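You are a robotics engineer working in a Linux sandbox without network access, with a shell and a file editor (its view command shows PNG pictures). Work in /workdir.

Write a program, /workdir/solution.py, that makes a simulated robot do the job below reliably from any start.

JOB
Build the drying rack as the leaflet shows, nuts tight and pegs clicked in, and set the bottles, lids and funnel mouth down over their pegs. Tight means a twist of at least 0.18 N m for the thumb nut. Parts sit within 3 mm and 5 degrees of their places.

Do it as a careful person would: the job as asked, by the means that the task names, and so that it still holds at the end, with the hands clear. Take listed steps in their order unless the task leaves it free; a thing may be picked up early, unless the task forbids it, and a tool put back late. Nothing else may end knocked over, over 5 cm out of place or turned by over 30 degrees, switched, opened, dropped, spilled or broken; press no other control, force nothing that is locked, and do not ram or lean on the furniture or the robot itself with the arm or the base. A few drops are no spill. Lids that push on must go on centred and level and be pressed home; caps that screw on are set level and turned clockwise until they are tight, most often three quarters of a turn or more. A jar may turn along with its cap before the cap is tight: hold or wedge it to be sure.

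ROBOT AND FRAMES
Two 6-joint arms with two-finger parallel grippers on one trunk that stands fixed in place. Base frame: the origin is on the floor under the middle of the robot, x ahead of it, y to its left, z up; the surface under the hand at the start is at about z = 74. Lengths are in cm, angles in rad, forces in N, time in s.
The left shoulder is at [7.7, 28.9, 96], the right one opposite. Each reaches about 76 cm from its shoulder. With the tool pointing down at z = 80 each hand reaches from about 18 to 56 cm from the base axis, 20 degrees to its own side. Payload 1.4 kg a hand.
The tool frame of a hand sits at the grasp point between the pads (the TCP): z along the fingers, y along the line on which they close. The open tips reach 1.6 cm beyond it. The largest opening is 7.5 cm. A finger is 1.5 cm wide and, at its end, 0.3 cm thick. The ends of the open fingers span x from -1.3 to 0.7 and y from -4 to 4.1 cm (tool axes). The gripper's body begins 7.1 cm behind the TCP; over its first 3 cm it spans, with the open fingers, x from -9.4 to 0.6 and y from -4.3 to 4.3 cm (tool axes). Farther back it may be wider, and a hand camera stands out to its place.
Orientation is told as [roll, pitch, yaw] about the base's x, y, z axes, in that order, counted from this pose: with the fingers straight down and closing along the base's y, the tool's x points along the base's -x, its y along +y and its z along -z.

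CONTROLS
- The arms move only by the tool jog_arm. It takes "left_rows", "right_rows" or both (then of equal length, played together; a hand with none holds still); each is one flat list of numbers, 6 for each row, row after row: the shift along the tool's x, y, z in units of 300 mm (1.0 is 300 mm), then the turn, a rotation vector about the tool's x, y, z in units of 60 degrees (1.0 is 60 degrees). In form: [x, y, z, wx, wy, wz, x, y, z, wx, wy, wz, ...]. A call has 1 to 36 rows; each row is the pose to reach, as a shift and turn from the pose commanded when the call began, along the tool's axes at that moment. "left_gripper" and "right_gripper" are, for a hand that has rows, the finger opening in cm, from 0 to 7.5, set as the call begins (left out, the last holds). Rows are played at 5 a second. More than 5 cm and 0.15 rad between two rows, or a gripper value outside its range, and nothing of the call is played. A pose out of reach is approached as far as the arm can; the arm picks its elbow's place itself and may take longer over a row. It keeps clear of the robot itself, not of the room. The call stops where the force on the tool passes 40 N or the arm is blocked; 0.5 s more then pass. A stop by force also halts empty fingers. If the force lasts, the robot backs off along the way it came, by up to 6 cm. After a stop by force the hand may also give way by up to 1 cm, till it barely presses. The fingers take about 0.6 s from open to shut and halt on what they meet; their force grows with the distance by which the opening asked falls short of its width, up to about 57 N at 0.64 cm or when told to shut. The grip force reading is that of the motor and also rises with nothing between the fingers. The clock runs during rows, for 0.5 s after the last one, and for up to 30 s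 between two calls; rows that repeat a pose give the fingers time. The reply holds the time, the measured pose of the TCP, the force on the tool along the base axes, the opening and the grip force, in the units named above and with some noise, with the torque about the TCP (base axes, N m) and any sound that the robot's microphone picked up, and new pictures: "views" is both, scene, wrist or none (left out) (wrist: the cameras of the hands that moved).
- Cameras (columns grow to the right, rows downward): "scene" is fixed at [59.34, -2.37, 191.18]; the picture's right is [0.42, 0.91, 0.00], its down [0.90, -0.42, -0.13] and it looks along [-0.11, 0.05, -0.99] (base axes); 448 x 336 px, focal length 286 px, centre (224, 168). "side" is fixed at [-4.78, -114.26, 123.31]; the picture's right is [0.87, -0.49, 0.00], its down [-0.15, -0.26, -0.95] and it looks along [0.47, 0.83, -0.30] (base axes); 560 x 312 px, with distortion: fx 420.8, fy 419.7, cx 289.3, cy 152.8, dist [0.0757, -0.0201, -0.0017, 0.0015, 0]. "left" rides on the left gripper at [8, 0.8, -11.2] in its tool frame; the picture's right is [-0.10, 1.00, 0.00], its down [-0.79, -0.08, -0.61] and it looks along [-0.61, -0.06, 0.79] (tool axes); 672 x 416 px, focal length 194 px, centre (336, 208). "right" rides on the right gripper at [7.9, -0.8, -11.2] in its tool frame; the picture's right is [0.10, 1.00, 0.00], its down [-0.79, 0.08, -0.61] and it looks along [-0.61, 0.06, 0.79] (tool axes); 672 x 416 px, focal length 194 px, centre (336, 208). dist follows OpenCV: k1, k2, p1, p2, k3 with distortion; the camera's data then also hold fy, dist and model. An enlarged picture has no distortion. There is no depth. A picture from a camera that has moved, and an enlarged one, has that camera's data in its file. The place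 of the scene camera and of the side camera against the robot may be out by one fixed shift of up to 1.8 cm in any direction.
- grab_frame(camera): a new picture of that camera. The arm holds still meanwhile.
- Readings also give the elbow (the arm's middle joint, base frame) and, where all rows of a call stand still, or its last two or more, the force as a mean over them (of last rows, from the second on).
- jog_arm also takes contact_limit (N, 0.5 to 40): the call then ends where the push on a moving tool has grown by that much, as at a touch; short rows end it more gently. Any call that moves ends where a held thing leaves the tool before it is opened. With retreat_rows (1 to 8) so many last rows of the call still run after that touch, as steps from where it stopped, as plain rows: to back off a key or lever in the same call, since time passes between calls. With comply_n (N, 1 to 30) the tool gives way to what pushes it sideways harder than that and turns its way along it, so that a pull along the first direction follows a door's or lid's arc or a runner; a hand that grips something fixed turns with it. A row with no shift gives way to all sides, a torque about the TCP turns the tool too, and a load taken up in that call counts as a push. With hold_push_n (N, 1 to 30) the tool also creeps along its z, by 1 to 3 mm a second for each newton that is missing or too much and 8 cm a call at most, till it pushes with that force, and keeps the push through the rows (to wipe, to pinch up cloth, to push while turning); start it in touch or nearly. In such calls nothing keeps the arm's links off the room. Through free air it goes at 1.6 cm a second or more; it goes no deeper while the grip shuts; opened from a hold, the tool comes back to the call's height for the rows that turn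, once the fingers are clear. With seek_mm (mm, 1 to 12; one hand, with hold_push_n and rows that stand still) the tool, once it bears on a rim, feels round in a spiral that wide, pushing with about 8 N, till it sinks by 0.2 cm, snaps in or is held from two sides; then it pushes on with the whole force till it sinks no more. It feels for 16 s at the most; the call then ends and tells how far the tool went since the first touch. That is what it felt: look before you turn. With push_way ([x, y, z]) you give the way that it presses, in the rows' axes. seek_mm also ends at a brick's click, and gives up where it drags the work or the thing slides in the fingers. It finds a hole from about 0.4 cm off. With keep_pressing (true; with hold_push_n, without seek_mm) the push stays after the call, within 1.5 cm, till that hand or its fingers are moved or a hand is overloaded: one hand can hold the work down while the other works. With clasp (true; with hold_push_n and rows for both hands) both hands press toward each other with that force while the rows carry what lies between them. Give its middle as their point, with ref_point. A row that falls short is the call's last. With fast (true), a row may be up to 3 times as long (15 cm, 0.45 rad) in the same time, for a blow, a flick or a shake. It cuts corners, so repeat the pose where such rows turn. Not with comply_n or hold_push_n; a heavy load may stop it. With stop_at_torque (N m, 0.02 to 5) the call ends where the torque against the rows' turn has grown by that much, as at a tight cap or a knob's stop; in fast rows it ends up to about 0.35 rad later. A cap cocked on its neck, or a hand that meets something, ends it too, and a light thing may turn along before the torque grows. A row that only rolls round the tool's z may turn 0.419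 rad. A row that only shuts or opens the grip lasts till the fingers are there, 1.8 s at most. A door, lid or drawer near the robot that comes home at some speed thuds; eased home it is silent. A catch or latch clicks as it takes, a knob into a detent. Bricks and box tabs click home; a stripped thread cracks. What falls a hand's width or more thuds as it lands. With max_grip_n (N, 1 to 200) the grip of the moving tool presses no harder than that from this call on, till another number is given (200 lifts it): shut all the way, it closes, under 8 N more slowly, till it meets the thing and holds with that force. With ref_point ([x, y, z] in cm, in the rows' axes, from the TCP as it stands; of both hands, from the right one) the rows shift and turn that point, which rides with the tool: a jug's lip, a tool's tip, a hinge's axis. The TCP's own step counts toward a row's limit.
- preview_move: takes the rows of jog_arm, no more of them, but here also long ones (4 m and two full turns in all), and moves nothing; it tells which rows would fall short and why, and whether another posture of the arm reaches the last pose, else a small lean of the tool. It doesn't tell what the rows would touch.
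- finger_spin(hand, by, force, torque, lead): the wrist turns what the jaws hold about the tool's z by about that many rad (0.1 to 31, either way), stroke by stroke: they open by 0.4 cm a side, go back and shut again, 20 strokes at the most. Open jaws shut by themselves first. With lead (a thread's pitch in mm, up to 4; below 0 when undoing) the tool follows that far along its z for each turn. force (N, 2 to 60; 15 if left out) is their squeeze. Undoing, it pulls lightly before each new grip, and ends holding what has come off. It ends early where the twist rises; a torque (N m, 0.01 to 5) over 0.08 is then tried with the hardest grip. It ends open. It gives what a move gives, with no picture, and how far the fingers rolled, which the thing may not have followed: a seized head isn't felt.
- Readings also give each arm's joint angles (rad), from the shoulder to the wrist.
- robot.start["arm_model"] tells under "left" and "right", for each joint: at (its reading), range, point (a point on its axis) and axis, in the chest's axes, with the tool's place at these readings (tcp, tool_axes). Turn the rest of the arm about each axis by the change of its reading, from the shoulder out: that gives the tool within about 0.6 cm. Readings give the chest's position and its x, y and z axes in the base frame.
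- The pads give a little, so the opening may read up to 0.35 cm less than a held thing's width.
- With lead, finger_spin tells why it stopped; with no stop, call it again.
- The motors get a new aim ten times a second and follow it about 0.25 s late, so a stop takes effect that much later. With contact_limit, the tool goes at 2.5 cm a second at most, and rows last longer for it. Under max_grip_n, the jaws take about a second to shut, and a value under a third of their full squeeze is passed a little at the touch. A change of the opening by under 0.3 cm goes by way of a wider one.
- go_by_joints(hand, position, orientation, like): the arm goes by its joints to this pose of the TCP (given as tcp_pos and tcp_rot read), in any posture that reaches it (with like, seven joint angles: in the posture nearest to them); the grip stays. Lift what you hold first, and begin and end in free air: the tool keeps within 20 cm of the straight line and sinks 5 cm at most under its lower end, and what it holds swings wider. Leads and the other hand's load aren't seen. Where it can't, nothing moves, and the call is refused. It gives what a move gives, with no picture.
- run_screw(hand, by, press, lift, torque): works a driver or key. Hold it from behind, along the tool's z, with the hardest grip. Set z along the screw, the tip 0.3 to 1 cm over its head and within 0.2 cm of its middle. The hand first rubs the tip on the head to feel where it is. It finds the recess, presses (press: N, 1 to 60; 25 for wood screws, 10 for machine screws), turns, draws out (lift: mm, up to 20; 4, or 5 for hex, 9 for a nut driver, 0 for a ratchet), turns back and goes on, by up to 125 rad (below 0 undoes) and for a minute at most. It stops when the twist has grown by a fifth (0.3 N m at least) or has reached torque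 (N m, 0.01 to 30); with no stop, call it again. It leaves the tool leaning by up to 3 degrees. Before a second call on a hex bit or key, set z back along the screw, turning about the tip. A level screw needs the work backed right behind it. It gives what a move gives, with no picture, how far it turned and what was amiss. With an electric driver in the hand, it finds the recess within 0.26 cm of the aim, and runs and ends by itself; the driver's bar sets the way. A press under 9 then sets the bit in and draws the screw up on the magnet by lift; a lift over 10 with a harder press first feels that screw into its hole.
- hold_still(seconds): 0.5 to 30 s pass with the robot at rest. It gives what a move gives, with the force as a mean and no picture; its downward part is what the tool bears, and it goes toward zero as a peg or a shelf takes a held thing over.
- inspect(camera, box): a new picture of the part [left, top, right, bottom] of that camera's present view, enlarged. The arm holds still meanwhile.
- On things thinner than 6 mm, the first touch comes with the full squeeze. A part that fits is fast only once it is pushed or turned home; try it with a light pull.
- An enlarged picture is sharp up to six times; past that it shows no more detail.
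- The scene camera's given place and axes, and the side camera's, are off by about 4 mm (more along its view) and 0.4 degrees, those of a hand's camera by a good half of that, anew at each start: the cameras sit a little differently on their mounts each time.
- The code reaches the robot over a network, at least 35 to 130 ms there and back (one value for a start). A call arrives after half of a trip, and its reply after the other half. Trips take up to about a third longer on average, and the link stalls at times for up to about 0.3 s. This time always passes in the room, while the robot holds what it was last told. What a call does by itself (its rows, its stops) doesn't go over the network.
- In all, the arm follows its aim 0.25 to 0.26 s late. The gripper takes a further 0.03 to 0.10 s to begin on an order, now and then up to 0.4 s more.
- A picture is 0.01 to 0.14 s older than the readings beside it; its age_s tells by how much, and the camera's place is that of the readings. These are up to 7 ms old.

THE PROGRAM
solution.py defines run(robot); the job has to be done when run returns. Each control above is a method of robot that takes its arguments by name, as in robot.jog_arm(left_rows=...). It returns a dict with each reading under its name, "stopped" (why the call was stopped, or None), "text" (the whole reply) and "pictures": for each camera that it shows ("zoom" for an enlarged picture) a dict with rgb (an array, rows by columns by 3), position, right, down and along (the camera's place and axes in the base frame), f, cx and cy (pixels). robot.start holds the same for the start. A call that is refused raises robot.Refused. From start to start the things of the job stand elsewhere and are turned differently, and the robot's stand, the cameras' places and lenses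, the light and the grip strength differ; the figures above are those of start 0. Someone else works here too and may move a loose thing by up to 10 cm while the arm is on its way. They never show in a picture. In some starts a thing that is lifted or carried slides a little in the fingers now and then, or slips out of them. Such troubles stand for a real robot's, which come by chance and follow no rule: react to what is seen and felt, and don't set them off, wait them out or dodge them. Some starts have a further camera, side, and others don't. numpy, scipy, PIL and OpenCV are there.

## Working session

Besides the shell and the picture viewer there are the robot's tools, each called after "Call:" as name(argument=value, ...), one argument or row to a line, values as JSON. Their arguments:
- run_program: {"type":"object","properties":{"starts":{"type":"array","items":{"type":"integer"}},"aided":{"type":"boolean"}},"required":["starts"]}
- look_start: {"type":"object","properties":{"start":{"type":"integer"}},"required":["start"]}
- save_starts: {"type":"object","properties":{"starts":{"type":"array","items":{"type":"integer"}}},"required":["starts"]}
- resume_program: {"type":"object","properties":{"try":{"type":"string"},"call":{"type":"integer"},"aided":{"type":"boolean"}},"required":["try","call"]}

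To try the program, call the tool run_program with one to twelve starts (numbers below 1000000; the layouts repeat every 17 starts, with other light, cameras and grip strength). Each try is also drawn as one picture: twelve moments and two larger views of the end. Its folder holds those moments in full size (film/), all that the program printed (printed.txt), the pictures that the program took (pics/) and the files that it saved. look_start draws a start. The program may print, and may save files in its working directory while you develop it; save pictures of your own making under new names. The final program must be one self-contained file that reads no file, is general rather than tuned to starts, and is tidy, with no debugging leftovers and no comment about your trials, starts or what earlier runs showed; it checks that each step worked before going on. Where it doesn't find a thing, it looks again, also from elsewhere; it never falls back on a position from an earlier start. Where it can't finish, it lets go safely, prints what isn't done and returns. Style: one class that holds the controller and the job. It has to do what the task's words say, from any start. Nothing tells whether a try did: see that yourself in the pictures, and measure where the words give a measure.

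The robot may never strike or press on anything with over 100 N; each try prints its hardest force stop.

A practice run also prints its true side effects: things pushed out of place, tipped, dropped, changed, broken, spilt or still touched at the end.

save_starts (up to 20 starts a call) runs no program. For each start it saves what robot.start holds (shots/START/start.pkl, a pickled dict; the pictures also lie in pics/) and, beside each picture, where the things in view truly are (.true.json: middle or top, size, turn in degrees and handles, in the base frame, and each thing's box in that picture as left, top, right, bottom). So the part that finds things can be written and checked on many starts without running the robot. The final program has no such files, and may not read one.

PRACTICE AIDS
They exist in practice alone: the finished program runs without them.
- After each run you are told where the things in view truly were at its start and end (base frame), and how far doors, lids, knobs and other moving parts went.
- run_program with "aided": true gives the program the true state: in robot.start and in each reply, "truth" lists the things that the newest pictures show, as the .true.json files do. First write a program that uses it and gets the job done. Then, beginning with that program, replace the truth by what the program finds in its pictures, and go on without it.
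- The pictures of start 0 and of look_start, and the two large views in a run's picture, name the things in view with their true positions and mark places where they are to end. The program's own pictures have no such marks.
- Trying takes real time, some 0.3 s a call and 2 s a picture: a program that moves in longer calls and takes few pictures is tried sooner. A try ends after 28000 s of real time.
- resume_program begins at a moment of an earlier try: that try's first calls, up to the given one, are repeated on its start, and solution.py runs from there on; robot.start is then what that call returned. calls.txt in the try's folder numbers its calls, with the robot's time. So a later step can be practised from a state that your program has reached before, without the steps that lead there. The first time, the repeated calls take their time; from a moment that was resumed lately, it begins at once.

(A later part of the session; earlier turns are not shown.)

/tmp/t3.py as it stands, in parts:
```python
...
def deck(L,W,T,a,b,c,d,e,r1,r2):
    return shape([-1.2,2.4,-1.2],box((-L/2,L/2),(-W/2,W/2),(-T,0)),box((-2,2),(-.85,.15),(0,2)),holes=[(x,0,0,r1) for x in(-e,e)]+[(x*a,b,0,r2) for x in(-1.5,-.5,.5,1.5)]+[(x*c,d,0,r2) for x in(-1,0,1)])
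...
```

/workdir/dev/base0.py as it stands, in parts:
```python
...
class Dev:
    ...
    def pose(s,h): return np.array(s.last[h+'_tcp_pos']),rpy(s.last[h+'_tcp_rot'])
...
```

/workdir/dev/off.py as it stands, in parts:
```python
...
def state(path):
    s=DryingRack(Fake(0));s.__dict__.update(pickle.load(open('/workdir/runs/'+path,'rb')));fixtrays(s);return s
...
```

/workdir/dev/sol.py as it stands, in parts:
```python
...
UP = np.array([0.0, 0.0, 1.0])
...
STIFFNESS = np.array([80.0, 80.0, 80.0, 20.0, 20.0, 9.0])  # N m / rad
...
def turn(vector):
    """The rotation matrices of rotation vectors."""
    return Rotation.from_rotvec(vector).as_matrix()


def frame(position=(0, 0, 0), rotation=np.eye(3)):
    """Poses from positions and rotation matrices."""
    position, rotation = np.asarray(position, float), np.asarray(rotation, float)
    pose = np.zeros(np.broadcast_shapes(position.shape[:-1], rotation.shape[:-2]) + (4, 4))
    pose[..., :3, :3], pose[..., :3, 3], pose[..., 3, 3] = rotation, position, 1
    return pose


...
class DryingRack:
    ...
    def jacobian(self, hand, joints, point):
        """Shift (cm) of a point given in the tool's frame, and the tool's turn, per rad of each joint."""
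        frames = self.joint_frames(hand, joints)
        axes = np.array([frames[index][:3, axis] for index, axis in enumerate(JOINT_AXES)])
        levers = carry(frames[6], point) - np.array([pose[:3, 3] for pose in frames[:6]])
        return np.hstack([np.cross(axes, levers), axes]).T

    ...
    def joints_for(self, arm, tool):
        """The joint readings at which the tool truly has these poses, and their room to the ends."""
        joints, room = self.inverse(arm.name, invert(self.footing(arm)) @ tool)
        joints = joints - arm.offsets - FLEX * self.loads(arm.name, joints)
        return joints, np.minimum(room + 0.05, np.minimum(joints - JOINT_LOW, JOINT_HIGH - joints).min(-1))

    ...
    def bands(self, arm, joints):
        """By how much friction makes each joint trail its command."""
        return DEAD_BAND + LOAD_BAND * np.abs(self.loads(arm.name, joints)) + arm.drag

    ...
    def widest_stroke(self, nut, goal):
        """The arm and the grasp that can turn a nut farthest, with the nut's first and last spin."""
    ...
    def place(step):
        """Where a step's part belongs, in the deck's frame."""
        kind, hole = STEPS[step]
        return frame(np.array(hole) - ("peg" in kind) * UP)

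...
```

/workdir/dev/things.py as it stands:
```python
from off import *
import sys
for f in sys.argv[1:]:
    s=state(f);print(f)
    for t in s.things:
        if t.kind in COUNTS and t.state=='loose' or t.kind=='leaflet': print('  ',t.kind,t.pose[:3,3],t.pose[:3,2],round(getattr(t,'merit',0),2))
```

```bash
cd /workdir && for d in runs/038* runs/041*; do echo "$(basename $d) $(grep 'stroke\|STEP [123] ' $d/out.txt | awk '/STEP/{printf "| "} /\] stroke /{printf "%s%d:",substr($4,1,1),$5} /stroked/{printf "%s%d ",($4=="True"?"":"!"),($5*100)%100}')"; done | cut -c1-250; echo; awk '/STEP 1 /{on=1} /STEP 3 /{on=0} on' runs/041_start24/out.txt | grep "strok\|twist\|rack\|STEP" | awk -F'[[s]' '$2>615' | cut -c1-120 | head -40
```

```text
038_start17 | r150:66 50 66 66 50 66 66 50 64 67 50 62 67 54 !50 | l225:50 50 50 50 50 50 50 50 50 !50 | 
038_start18 | r232:50 50 59 !66 56 50 54 !64 !67 !62 62 67 !66 | l232:66 67 61 50 50 56 64 67 66 !56 | 
038_start19 | r195:67 64 50 67 64 50 54 67 64 | r195:50 67 !64 | l232:50 50 57 64 67 67 57 50 50 !50 | 
038_start20 
038_start22 | r232:50 57 !65 50 50 59 67 67 65 57 !48 | l240:50 62 67 50 62 67 50 65 67 !50 | 
038_start23 | r150:48 66 65 50 65 65 50 57 !66 65 48 65 65 !48 !54 !50 | l225:50 50 50 50 48 50 50 50 50 !50 !50 | 
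038_start25 | r210:50 64 68 50 64 66 50 64 64 50 !66 | l225:66 !66 68 66 66 66 66 66 64 64 !52 !64 | 
041_start24 | r232:66 66 60 49 52 !60 !66 !60 !66 !66 49 !58 !66 49 54 !66 !66 !60 !49 !66 44 !0 !63 | l232:52 !58 63 49 52 !63 66 52 49 !58 !63 !49 !66 !58 !52 !66 !63 49 !54 !66 !54 63 !66 | 
041_start26 | r180:!61 52 !52 61 !58 49 !49 !64 !64 | r150:!64 67 54 58 !67 !54 54 !52 !67 !64 67 61 !49 | l225:52 49 49 49 !49 !67 49 49 49 !49 !64 !64 49 49 !49 | 
041_start27 
041_start28 | r240:57 !68 !56 68 52 !63 !68 61 50 65 !66 57 !68 !65 50 !65 !52 !66 !57 !57 !66 !63 | l232:!65 !61 !57 50 50 !61 !66 !66 !59 !65 !68 !65 !52 63 66 !66 48 50 !63 !66 !56 50 !57 !66 !56 !50 !66 !66 !59 !50 59 !66 !68 | 
041_start29 | r232:52 !50 !68 58 !48 52 56 !64 !60 !50 50 54 !64 58 48 !56 !64 !60 !66 !68 !58 !50 | l232:52 56 64 !68 !58 50 56 64 !68 64 50 56 !56 !52 | 
041_start30 
041_start31 | r232:57 !65 !65 52 52 60 !65 65 52 52 !60 !65 52 60 !0 !50 | l232:68 60 52 52 54 !63 54 50 !60 !68 !65 52 52 !60 !65 !52 | 
041_start32 | r232:64 46 49 57 64 66 !64 57 !66 !62 !49 50 !54 !66 !64 !50 !60 !66 !64 !50 !64 !66 !62 !66 !66 !50 !64 !66 !64 !50 | l232:!60 50 !60 !57 !66 !66 !66 50 50 57 !64 !62 !66 !66 49 50 !60 !66 49 !50 | 
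041_start33 | r232:50 54 !61 !69 !65 !65 65 !61 !50 !61 50 57 !65 !50 !65 50 57 65 !65 !65 !54 !50 | | l240:57 !57 57 !65 57 !57 !65 54 61 65 !54 57 !69 !61 54 !50 | 
041_start36 | r225:49 48 48 50 50 50 50 !50 62 !62 61 44 !52 | l232:52 50 54 62 67 67 61 50 50 !0 !58 !49 | 
041_start37 | r135:56 50 50 48 50 48 48 !48 63 63 59 !57 !66 !50 !66 66 !68 !52 | l225:54 50 50 50 50 50 50 50 50 !50 | 
041_start38 | r232:52 52 59 !66 !62 !59 !62 !62 52 52 59 !66 !66 48 !59 !52 !59 !69 62 !52 !69 | | l232:66 !66 52 52 59 !66 !69 62 48 54 !66 !62 48 54 !62 !66 !59 | 

[621s #380] twist [54.86 60.59] [-0.01 -0.15 0.1 ]
[621s #380] stroked False 0.0 2514.196 [-0.01 -0.15 0.1 ] [-5.1 -6.7 2. ]
[631s #387] (32) rack deck score 0.15 211 moved [ 0.25 -0.28 0.02 0.82 0.78 -0.05]
[631s #387] (33) rack deck score 0.17 213 moved [ 0.47 -0.31 0.19 0.77 0.85 -1.21]
[631s #387] (34) rack deck score 0.61 245 moved [ 2.57 0.34 -0.19 0.84 0.69 -14.16]
[639s #393] twist [1.34 7.07] [ 0.27 -0.04 0.6 ]
[639s #393] stroked False 2.63 2542.844 [ 0.27 -0.04 0.6 ] [-2.4 -3.9 8.7]
[644s #397] STEP 2 nut
[669s #413] (39) rack deck score 0.73 119 moved [-0.19 -0.27 0.02 -0.57 0.31 -0.09]
[671s #416] (41) rack deck score 0.72 137 moved [ 0.03 -0.02 0. -0.07 -0.26 -0.13]
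[687s #424] (42) rack deck score 0.67 124 moved [ 0. -0. 0.11 0.09 0.06 0.08]
[687s #424] stroke left 232.5 [[ 0. 0. -1. ] [-0.1 0. 2.05]]
[699s #428] (44) rack deck score 0.61 161 moved [ 0.28 -0.04 0.13 -0.39 -0.56 0.02]
[712s #433] stroked True 2.52 232.5 [-0.02 0.15 0.04] [ 4.3 -2.8 6.4]
[730s #444] twist [17.56 23.29] [-0.09 -0.35 0.06]
[730s #444] stroked False 2.58 261.148 [-0.09 -0.35 0.06] [-6.3 1.9 9.7]
[738s #451] (45) rack deck score 0.62 165 moved [-0.03 0.03 0.03 -0.09 0.2 0.12]
[753s #457] stroked True 2.63 493.648 [-0.19 -0.03 0.07] [ 5.7 -1.5 5.5]
[775s #466] stroked True 2.49 726.148 [-0.11 -0.07 0.1 ] [ 4.7 -3. 6.7]
[798s #477] stroked True 2.52 958.648 [-0.18 -0.01 0.02] [ 4.9 -3.2 6.1]
[811s #484] (46) rack deck score 0.63 157 moved [ 0.02 -0.01 -0.03 0.16 -0.18 -0.08]
[818s #489] twist [13.26 18.99] [ 0.07 -0.15 0.07]
[818s #489] stroked False 2.63 987.296 [ 0.07 -0.15 0.07] [-3.6 0.9 8.2]
[827s #496] (47) rack deck score 0.63 167 moved [ 0.08 0.14 0.01 -0.1 0.1 0.22]
[840s #501] stroked True 2.66 1219.796 [0.06 0.19 0.09] [ 4.8 -3.4 4.7]
[861s #510] stroked True 2.52 1452.296 [-0.12 0.01 0.11] [ 4.1 -3. 6. ]
[884s #521] stroked True 2.49 1684.796 [-0.22 -0.37 0.01] [ 3.1 -2.3 6.2]
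[897s #528] (48) rack deck score 0.62 155 moved [-0.05 -0.12 -0.02 0.09 -0.11 -0.27]
[904s #533] twist [20.31 26.04] [0.14 0.19 0.03]
[904s #533] stroked False 2.58 1713.444 [0.14 0.19 0.03] [-5.7 1. 7.9]
[914s #540] (49) rack deck score 0.62 158 moved [ 0. 0.01 0.02 -0.15 0.02 0.02]
[921s #546] twist [ 7. 12.73] [ 0.01 -0.49 0.1 ]
[921s #546] stroked False 2.63 1742.092 [ 0.01 -0.49 0.1 ] [-5.8 1.4 7.1]
[931s #553] (50) rack deck score 0.62 167 moved [ 0.05 0.09 0.03 -0.02 0.07 0.16]
[940s #559] twist [26.48 32.21] [0.05 0.12 0.11]
[940s #559] stroked False 2.49 1770.739 [0.05 0.12 0.11] [-4.2 1.4 7.6]
[949s #566] (51) rack deck score 0.62 157 moved [-0.04 -0.03 -0.06 0.12 -0.02 -0.18]
[957s #572] twist [3.96 9.69] [ 0.15 -0.15 0.08]
[957s #572] stroked False 2.66 1799.387 [ 0.15 -0.15 0.08] [-4.7 0.9 8.1]
[966s #579] (52) rack deck score 0.63 159 moved [-0.01 -0.04 0.01 -0.01 -0. -0.03]
```

```bash
cd /workdir && for d in runs/038*{17,18,19,22,23,25} runs/041*; do echo "$(basename $d | cut -c1-3,10-) $(grep 'twist' $d/out.txt | sed 's/.*\] \[/[/; s/[][]//g' | awk '{printf "%s ",$3}' | tr ' ' '\n' | awk '$1>0.17' | tr '\n' ' ')"; done; awk '/STEP 1 /{on=1} /STEP 3 /{on=0} on' runs/038_start23/out.txt | grep "strok\|twist\|rack\|STEP\|STOP" | grep -B4 -A6 "40 N" | cut -c1-130 | head -24
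```

```text
03817 0.38 0.47 0.6 
03818 0.46 0.42 
03819 0.5 0.6 
03822 0.49 0.42 
03823 0.31 0.33 0.52 0.32 0.39 0.37 0.32 0.75 
03825 0.47 0.34 0.53 
04124 0.6 0.82 
04126 0.21 0.53 0.68 
04127 
04128 0.28 0.37 0.4 0.52 0.2 0.24 0.35 0.41 0.48 
04129 0.41 0.47 0.22 0.34 0.35 0.34 0.46 
04130 
04131 0.63 0.19 0.34 0.48 
04132 0.24 0.35 0.43 0.47 
04133 0.57 0.68 
04136 0.29 0.33 0.29 0.82 0.2 0.76 
04137 0.71 0.55 
04138 0.22 0.23 0.4 0.41 0.52 0.18 0.28 0.34 0.55 
[456s #286] stroked True 2.65 900.0 [0.21 0.09 0.04] [-6.8 -5.9 3.4]
[474s #294] stroked True 2.5 1050.0 [0.1 0.03 0.05] [-9.2 -8.5 3.3]
[492s #302] stroked True 2.57 1200.0 [0.1 0.09 0.04] [-4.7 -5.2 3.7]
[502s #308] (23) rack deck score 0.62 513 moved [ 0.09 0.04 0. 0.05 -0.14 -0.09]
[516s #314] STOP stopped in row 21 (right hand): the torque grew by the amount asked; the commanded pose is now the measured one |
[517s #315] twist [139.49 6. ] [ 0.25 -0.23 0.02]
[517s #315] stroked False 2.66 1339.494 [ 0.25 -0.23 0.02] [-6.1 -5.7 3.3]
[529s #322] (24) rack deck score 0.64 515 moved [-0.09 -0.02 -0.03 0.02 0.02 0.26]
[542s #328] stroked True 2.65 1489.494 [0.14 0.08 0.08] [0.7 0.3 3. ]
[560s #335] stroked True 2.48 1639.494 [0. 0.05 0.06] [-5.1 -5.6 2.8]
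[576s #343] stroked True 2.65 1789.494 [ 0.11 -0.17 0.03] [-1.9 -0.7 1.7]
[593s #349] stroked True 2.65 1939.494 [0.01 0.16 0. ] [-4.6 -5.9 2. ]
[604s #355] (25) rack deck score 0.48 509 moved [ 0.01 0.43 -0.05 0.12 -0.03 0.31]
[616s #361] STOP stopped in row 21 (right hand): the torque grew by the amount asked; the commanded pose is now the measured one |
[618s #362] twist [143.01 6. ] [ 0.18 0.1 -0.07]
[618s #362] stroked False 2.48 2082.501 [ 0.18 0.1 -0.07] [-3.9 -6.8 4.3]
[629s #369] (26) rack deck score 0.59 514 moved [-0.01 -0.55 0.08 -0.09 0.07 -0.53]
[641s #375] STOP stopped in row 19 (right hand): the torque grew by the amount asked; the commanded pose is now the measured one |
[642s #376] twist [124.23 6. ] [0.03 0.1 0.31]
[644s #377] twist [124.23 12. ] [0.01 0.13 0.33]
[645s #378] twist [124.23 18. ] [0.08 0.11 0.17]
[645s #378] stroked False 2.54 2206.728 [0.08 0.11 0.17] [-5.1 -6.3 3.4]
[657s #385] (27) rack deck score 0.62 511 moved [ 0.13 -0.02 -0.02 -0.02 -0.06 0.78]
[665s #391] STOP stopped in row 7 (right hand): the torque grew by the amount asked; the commanded pose is now the measured one | 
```

```bash
cd /workdir && tail -130 /tmp/mem.log | awk 'NR%12==0' | cut -c1-160; sed -n '370,381p' runs/041_start24/calls.txt | cut -c1-220; for d in runs/041*; do echo -n "$(basename $d|cut -c10-) $(stat -c %y $d/out.txt | cut -c12-16) pics $(ls $d/pics | grep -c png); "; done; echo; stat -c '%y %n' runs/041_start24/state_{survey,0,1,2,6,9,13,16}.pkl | cut -c12-19,36-
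```

```text
16:13:41 1722 0.49
16:19:41 1782 1.50
16:25:41 1795 1.02
16:31:42 1814 1.42
16:37:42 1582 0.94
16:43:42 842 0.45
16:49:43 536 0.29
16:55:43 499 0.01
17:01:43 300 0.05
17:07:43 301 0.07
370 600.0 s jog_arm
371 603.7 s jog_arm
372 604.5 s jog_arm
373 605.7 s jog_arm
374 610.5 s jog_arm
375 613.5 s jog_arm
376 614.5 s jog_arm
377 615.4 s jog_arm
378 616.6 s jog_arm
379 619.2 s jog_arm
380 620.8 s jog_arm
381 621.6 s jog_arm
24 16:37 pics 322; 26 16:40 pics 633; 27 16:04 pics 432; 28 16:49 pics 604; 29 16:43 pics 373; 30 15:59 pics 304; 31 16:38 pics 355; 32 16:38 pics 383; 33 16:45 pics 622; 36 16:38 pics 471; 37 16:34 pics 607; 38 16:56 pics 600; 
15:46:50 runs/041_start24/state_survey.pkl
15:48:22 runs/041_start24/state_0.pkl
16:00:30 runs/041_start24/state_1.pkl
16:12:52 runs/041_start24/state_2.pkl
16:18:50 runs/041_start24/state_6.pkl
16:24:59 runs/041_start24/state_9.pkl
16:32:25 runs/041_start24/state_13.pkl
16:35:26 runs/041_start24/state_16.pkl
```

```bash
cd /workdir && cat > dev/x9.py <<'EOF'
from off import *
for run in ('041_start26','038_start23','041_start37','041_start24'):
    s=state(run+'/state_0.pkl');s.grasp_sets={};nut=[t for t in s.things if t.kind=='nut'][0]
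    for k in (1,2):
        goal=s.deck.pose@s.place(k);st=s.widest_stroke(nut,goal);a=st.arm
        A=np.linspace(0,st.span,7);T=frame(goal[:3,3],turn(np.multiply.outer(st.first-A,UP)))@st.grasp
        J,room=s.joints_for(a,T)
        amp=[np.linalg.norm(np.linalg.inv((s.jacobian(a.name,j,np.zeros(3))*np.r_[[.01]*3,[1]*3][:,None]).T)[:3]*s.bands(a,j)*STIFFNESS,axis=0).sum() for j in J]
        print(run,k,a.name,np.degrees(st.span).round(),st.grasp[:3,2],'first',np.degrees(J[0]).round(),'last',np.degrees(J[-1]).round(),'room',room.round(2),'amp',np.round(amp))
EOF
dev/py x9.py; grep -B3 -A1 "passed its limit" runs/041_start26/out.txt runs/038_start23/out.txt -h | grep -v "trim\|~" | cut -c1-250
```

```text
041_start26 1 right 165.0 [ 0.38  0.   -0.92] first [ 24.  67. -47.  66.  22. -85.] last [ 29.  68. -48.  67. -23.  85.] room [0.23 0.54 0.69 0.74 0.69 0.53 0.22] amp [21. 14. 12. 12. 12. 14. 22.]
041_start26 2 left 225.0 [ 0.13  0.   -0.99] first [  -9.   55.  -23.   60.    8. -108.] last [-13.  55. -23.  60.  -6. 113.] room [0.17 0.55 0.54 0.52 0.54 0.55 0.08] amp [10. 11. 11. 12. 11. 11. 10.]
038_start23 1 right 150.0 [ 0.71  0.   -0.71] first [ 16.  72. -51.  67.  43. -87.] last [ 36.  71. -50.  67. -47.  79.] room [0.18 0.86 1.15 1.23 1.13 0.85 0.18] amp [26. 12. 10. 10. 10. 12. 26.]
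038_start23 2 left 232.0 [ 0.  0. -1.] first [  -6.   49.  -12.   49.    0. -114.] last [-16.  51. -15.  50.   0. 109.] room [0.07 0.57 0.38 0.24 0.33 0.54 0.16] amp [10. 13. 17. 21. 18. 13. 11.]
041_start37 1 right 135.0 [ 0.61  0.   -0.79] first [ 23.  69. -47.  57.  37. -71.] last [ 37.  69. -47.  57. -35.  71.] room [0.25 0.71 0.91 0.98 0.91 0.7  0.24] amp [20. 12. 10. 10. 10. 12. 21.]
041_start37 2 left 225.0 [ 0.13  0.   -0.99] first [  -1.   55.  -23.   62.    5. -111.] last [ -6.  55. -23.  62.  -9. 110.] room [0.12 0.52 0.54 0.52 0.54 0.52 0.13] amp [13. 14. 15. 15. 15. 14. 13.]
041_start24 1 right 232.0 [ 0.  0. -1.] first [  32.   38.    9.   42.   -1. -113.] last [ 20.  39.   8.  43.  -1. 108.] room [0.08 0.73 0.66 0.62 0.65 0.72 0.17] amp [ 9. 10. 11. 12. 11. 10. 10.]
041_start24 2 left 232.0 [ 0.  0. -1.] first [ -13.   38.   10.   45.   -2. -112.] last [-25.  39.   9.  45.  -2. 109.] room [0.1  0.68 0.61 0.57 0.6  0.67 0.15] amp [ 9. 10. 11. 11. 11. 10.  9.]
[378s #243] stroked False 2.64 711.887 [-0.02 0.25 0.02] [6.5 3.6 8.3]
[384s #247] travel right 3 2.0 [ 26. 73. -67. 82. 15. -91.]
[389s #248] STOP stopped in row 23 (right hand): the force on the tool passed its limit at 40 N (the readings are from after the stop); the commanded pose is now the measured one | ['stops so far: 1, the hardest at 40 N', 'stopped in row 23 (right ha
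[389s #248] MISHAP stopped in row 23 (right hand): the force on the tool passed its limit at 40 N (the readings are from after the stop); the commanded pose is now the measured one
--
[122s #89] (5) gauge deck score 0.9 104 moved [-0. -0. -0. -0.1 -0.01 -0.02]
[129s #90] tapped 0.08 [-0.4 0.13 2.07 0.33 0.82 0.06]
[135s #91] tapped 0.18 [-0.32 0.07 2.04 0.34 0.93 0.01]
[141s #92] STOP stopped in row 29 (left hand): the force on the tool passed its limit at 40 N (the readings are from after the stop); the commanded pose is now the measured one | ['stops so far: 1, the hardest at 40 N', 'stopped in row 29 (left hand)
[141s #92] MISHAP stopped in row 29 (left hand): the force on the tool passed its limit at 40 N (the readings are from after the stop); the commanded pose is now the measured one
```

```bash
cd /workdir && F='True \[\| False \[\|still there\|~\|travel'; for s in 26 37; do echo == $s; grep -v "$F" runs/041_start$s/out.txt | grep -B9 "fingers missed" | cut -c1-150; grep "still there short" runs/041_start$s/out.txt | cut -c1-120 | head -6; dev/py things.py 041_start$s/$(ls runs/041_start$s | grep state_stock | sort -V | tail -1) | grep -i "short" | cut -c1-400; done
```

```text
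== 26
[1425s #795] pressed 13 [-0.21 0.07 -0.15 0.04 0.18 0.07] heard: snap
[1430s #799] SAVED 7 call 799
[1430s #799] STEP 8 short peg
[1430s #799] move short peg right 1.8 final [ 55.01 -37.23 75.16] [[ 0.38 0. -0.92] [-0.47 0. 3.8 ]]
[1441s #802] (83) examine short peg score 0.58 81 moved [-0.06 -0.08 -0.23 1.25 1.74 8.38]
[1444s #805] (84) examine short peg score 0.49 85 moved [-0.02 0.05 0.02 0.04 0.02 8.37]
[1446s #806] trim [ 0.06 -0.01 0.1 ]
[1446s #806] at grasp [ 0.06 -0.01 0.2 -0.06 -0.17 -0.15]
[1447s #807] shut 0.0 0.84
[1448s #808] MISHAP the fingers missed the short peg
[464s #322] still there short peg loose 0.457 393 [0.03 0.01 0.13 0.06 0.27 0.53]
[464s #322] still there short peg loose 0.478 396 [ 0.05 -0.08 -0.07 -1.57 -0.75 -0.39]
[464s #322] still there short peg loose 0.482 393 [ 0.02 0.01 0.13 -1.34 -1.08 -0.41]
[1522s #878] still there short peg loose 0.338 432 [ 0.01 -0.07 -0.07 0.53 0.23 -0.15]
[1522s #878] still there short peg loose 0.014 412 [-0.09 -0.22 0. 0.19 -0.23 -0. ]
[1522s #878] still there short peg loose 0.019 361 [ 0.38 0.01 -0.08 0.32 0.66 -0. ]
   short peg [ 81.12 -42.45  75.18] [ 1.   -0.07 -0.04] 0.29
== 37
[1062s #557] SAVED 6 call 557
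[1062s #557] STEP 7 short peg
[1062s #557] move short peg left 1.6 final [38.37 3.94 74.14] [[ 0. 0. -1. ] [-0.05 0. 3.65]]
[1076s #560] (71) examine short peg score 0.54 73 moved [-0.02 -0.12 -0.16 -0.41 0.39 38.64]
[1080s #563] (72) examine short peg score 0.49 75 moved [-0.02 0.05 -0. 0.05 0.01 38.64]
[1081s #564] trim [ 0.05 -0.07 0.1 ]
[1082s #565] trim [ 0.01 -0.06 0.09]
[1082s #565] at grasp [ 0.01 -0.06 0.18 -0.12 -0.15 -0.07]
[1083s #566] shut 1.73 0.84
[1084s #567] MISHAP the fingers missed the short peg
--
[1193s #657] SAVED 7 call 657
[1193s #657] STEP 8 short peg
[1193s #657] move short peg right 2.4 final [ 65.36 -10.51 74.77] [[ 0.61 0. -0.79] [-1.03 0. 3.65]]
[1204s #660] (80) examine short peg score 0.58 90 moved [ -0.18 -0.06 -0.08 -1.16 3.66 -18.13]
[1207s #663] (81) examine short peg score 0.39 91 moved [ 0.02 0.05 -0.02 0.1 -0.05 -18.13]
[1208s #664] trim [-0.01 -0.1 0.01]
[1209s #665] trim [-0.02 0.02 0. ]
[1209s #665] at grasp [-0.02 0.02 0.01 0.15 0.09 0.09]
[1211s #666] shut 0.0 0.84
[1212s #667] MISHAP the fingers missed the short peg
[1147s #633] still there short peg loose 0.475 390 [-0.02 0.06 0.16 -0.56 -1.82 0.15]
[1147s #633] still there short peg loose 0.422 406 [ 0.09 0.06 0.19 1.31 -0.49 -0.08]
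[1147s #633] still there short peg loose 0.441 384 [ 0.09 0.03 0.04 1.24 -3.04 0.25]
[1283s #737] still there short peg loose 0.43 409 [ 0.11 -0.08 -0.19 0.69 -0.12 -0.16]
[1283s #737] still there short peg loose 0.002 391 [-0.1 -0. -0.14 -0.02 -0.1 -0. ]
[1283s #737] still there short peg loose 0.021 332 [ 0.35 -0.1 -0.03 0.25 0.58 -0. ]
   short peg [62.05 -0.36 75.06] [ 0.28  0.96 -0.02] 0.38
```

```bash
cd /workdir && cat > dev/x10.py <<'EOF'
import glob,re,sys,numpy as np
np.set_printoptions(precision=2,suppress=True,linewidth=200)
num=lambda t:[float(x) for x in re.findall(r'-?\d+\.\d*',t)]
G={};S={};T={}
for f in sorted(glob.glob(f'/workdir/runs/{sys.argv[1]}*/out.txt')):
    k=None;n=0
    for l in open(f):
        b=l.split('] ',1)[-1]
        if b.startswith('move '): k=re.match(r'move (.*?) (left|right)',b)[1]
        if b.startswith('at grasp'): G.setdefault(k,[]).append(num(b)[:3])
        if b.startswith('middle'): S.setdefault(k,[]).append(np.hypot(*num(b)[:2]))
        if b.startswith('tapped'): n+=1;last=num(b)
        elif n and not b.startswith(('(','~',' ')): T.setdefault(k,[]).append(n);n=0
for k,v in G.items(): v=np.array(v);print(k,len(v),'mean',v.mean(0),'sd',v.std(0),'z range',v[:,2].min(),v[:,2].max())
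for k,v in S.items(): print('aside',k,np.sort(v))
for k,v in T.items(): print('taps',k,np.bincount(v)[1:])
EOF
python3 dev/x10.py 041; F='True \[\| False \[\|still there\|~\|travel\|trim'; grep -v "$F" runs/041_start27/out.txt | sed -n '6,26p' | cut -c1-170;  dev/py things.py 041_start30/state_survey.pkl | cut -c1-100
```

```text
deck 11 mean [-0.   -0.01 -0.04] sd [0.04 0.03 0.08] z range -0.21 0.09
nut 22 mean [-0.01 -0.01  0.03] sd [0.05 0.04 0.09] z range -0.11 0.28
long peg 44 mean [-0.02  0.02  0.06] sd [0.05 0.11 0.1 ] z range -0.22 0.33
short peg 29 mean [ 0.01 -0.01  0.05] sd [0.05 0.04 0.1 ] z range -0.08 0.4
funnel 7 mean [0.03 0.05 0.06] sd [0.02 0.02 0.07] z range -0.09 0.16
bottle 39 mean [-0.01 -0.02  0.04] sd [0.05 0.05 0.13] z range -0.22 0.36
lid 24 mean [-0.02  0.02  0.03] sd [0.03 0.05 0.07] z range -0.09 0.18
aside nut [0.05 0.06 0.09 0.09 0.11 0.12 0.13 0.13 0.13 0.13 0.14 0.14 0.15 0.16 0.18 0.18 0.22 0.22 0.22 0.23]
aside funnel [0.01 0.03 0.08 0.08 0.09 0.1  0.15]
aside bottle [0.01 0.03 0.04 0.04 0.07 0.07 0.07 0.08 0.08 0.09 0.09 0.09 0.1  0.11 0.11 0.12 0.13 0.14 0.15 0.15 0.16 0.18 0.23 0.26 0.34]
aside lid [0.04 0.04 0.04 0.05 0.05 0.06 0.06 0.07 0.07 0.08 0.08 0.08 0.08 0.09 0.1  0.11 0.11 0.11 0.14 0.15 0.16 0.18 0.23 0.37]
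aside long peg [0.02]
taps deck [9 1]
taps nut [8 5 5 0 1 1]
taps long peg [12  9 10  4  4  7]
taps short peg [7 4 4 2 3 8]
[68s #70] SAVED survey call 70
[68s #70] STEP 0 deck
[104s #73] (1) pan pan score 0.88 70 moved [ 0.03 0.21 0.12 0.26 -0.01 -0.15]
[104s #73] move deck left 0.4 final [50.12 34.02 75.82] [[ 0.38 0. -0.92] [-0.31 -0.5 1.84]]
[110s #75] (2) examine deck score 0.87 95 moved [ 0.06 -0. -0. -0.09 0.16 -0.01]
[113s #78] (3) examine deck score 0.8 99 moved [-0.02 -0.02 -0. -0.05 0.01 0. ]
[115s #80] at grasp [-0.02 0. 0.09 0.1 0.09 0.06]
[116s #81] shut 1.15 1.0
[119s #83] (4) gauge deck score 0.85 92 moved [ 0.05 0.13 0.01 0.16 -0.2 0.16]
[119s #83] move deck left 0.3 final [49.71 34.03 78.77] [[ 0.38 -0.01 -0.92] [-0.33 -0.62 1.74]]
[119s #84] (5) pan pan score 0.86 71 moved [ 0.07 -0.14 -0.15 -0.12 -0.01 0.12]
[121s #85] STOP stopped in row 8 (left hand): the held thing left the tool; the commanded pose is now the measured one | ['stopped in row 8 (left hand): the held thing le
[121s #85] MISHAP stopped in row 8 (left hand): the held thing left the tool; the commanded pose is now the measured one
[184s #153] again pan 0.731 [-0.03 -0.15 -0.03 -0. -0. 0. ]
[184s #153] again deck 0.031 [-0.36 -0.29 -0.09 -0. -0. 0. ]
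[184s #153] again block 0.597 [-0.03 -0.01 0.08 0. 0. 0. ]
[184s #153] SAVED stock2 call 153
[184s #153] STEP 0 deck
[200s #156] (6) pan pan score 0.87 75 moved [ 0.01 0.14 0.08 0.28 0.03 -0.1 ]
[200s #156] move deck left 0.6 final [48.4 33.65 78.77] [[ 0.61 0. -0.79] [-0.32 -0.5 1.76]]
[205s #158] (7) examine deck score 0.04 85 moved [ 0.09 -0.43 0.12 -0.03 -0.02 0.47]
041_start30/state_survey.pkl
   leaflet [64.61 -0.46 74.  ] [-0.    0.01  1.  ] 0
   funnel [55.49 36.01 74.52] [-0.    0.01  1.  ] 0.69
   lid [43.31 35.51 74.61] [0.01 0.02 1.  ] 0.65
   lid [29.7   5.86 74.11] [0.02 0.   1.  ] 0.59
   lid [61.82 48.88 73.95] [-0.    0.01  1.  ] 0.6
   bottle [ 34.92 -28.34  76.74] [-1.  0.  0.] 0.55
   bottle [ 34.88 -35.97  76.78] [-1.  0.  0.] 0.54
   bottle [ 34.92 -43.59  76.77] [-1.  0. -0.] 0.55
   nut [ 56.77 -17.2   74.09] [ 0.02 -0.01  1.  ] 0.64
   nut [17.27  6.43 75.61] [1.   0.01 0.03] 0.29
   short peg [ 20.71 -24.87  74.23] [-0.    0.01  1.  ] 0.48
   short peg [ 26.35 -19.84  74.18] [0. 0. 1.] 0.48
   long peg [ 40.42 -53.12  74.16] [-0.  0.  1.] 0.45
   long peg [ 57.81 -33.68  74.74] [0. 0. 1.] 0.44
   long peg [ 22.23 -12.56  74.26] [0.01 0.01 1.  ] 0.45
   long peg [ 20.46 -38.38  73.89] [0.   0.01 1.  ] 0.44
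```

```bash
cd /workdir; ls; wc -l src/*; cat dev/build.sh
```

```text
dev
pics
runs
shots
solution.py
src
start0
    46 src/10_head.py
    79 src/15_helpers.py
   139 src/17_shapes.py
    30 src/20_init.py
   213 src/30_arm.py
   216 src/40_vision.py
    92 src/45_calib.py
   140 src/50_find.py
   148 src/55_survey.py
   182 src/60_plan.py
   264 src/70_hand.py
   244 src/80_job.py
     3 src/99_run.py
  1796 total
ctx 8: invert=np.linalg.inv fixed rack drift; fit_closely
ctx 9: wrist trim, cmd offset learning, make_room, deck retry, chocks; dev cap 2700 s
#!/bin/bash
# usage: build.sh [tail.py]  -> /workdir/solution.py ; always writes dev/sol.py (no tail)
cd /workdir; cat src/[0-9]*.py > dev/sol.py
if [ -n "$1" ]; then if [ "$1" = final ]; then cp dev/sol.py solution.py; else cat dev/sol.py "$@" > solution.py; fi; fi
python3 -m py_compile dev/sol.py
```

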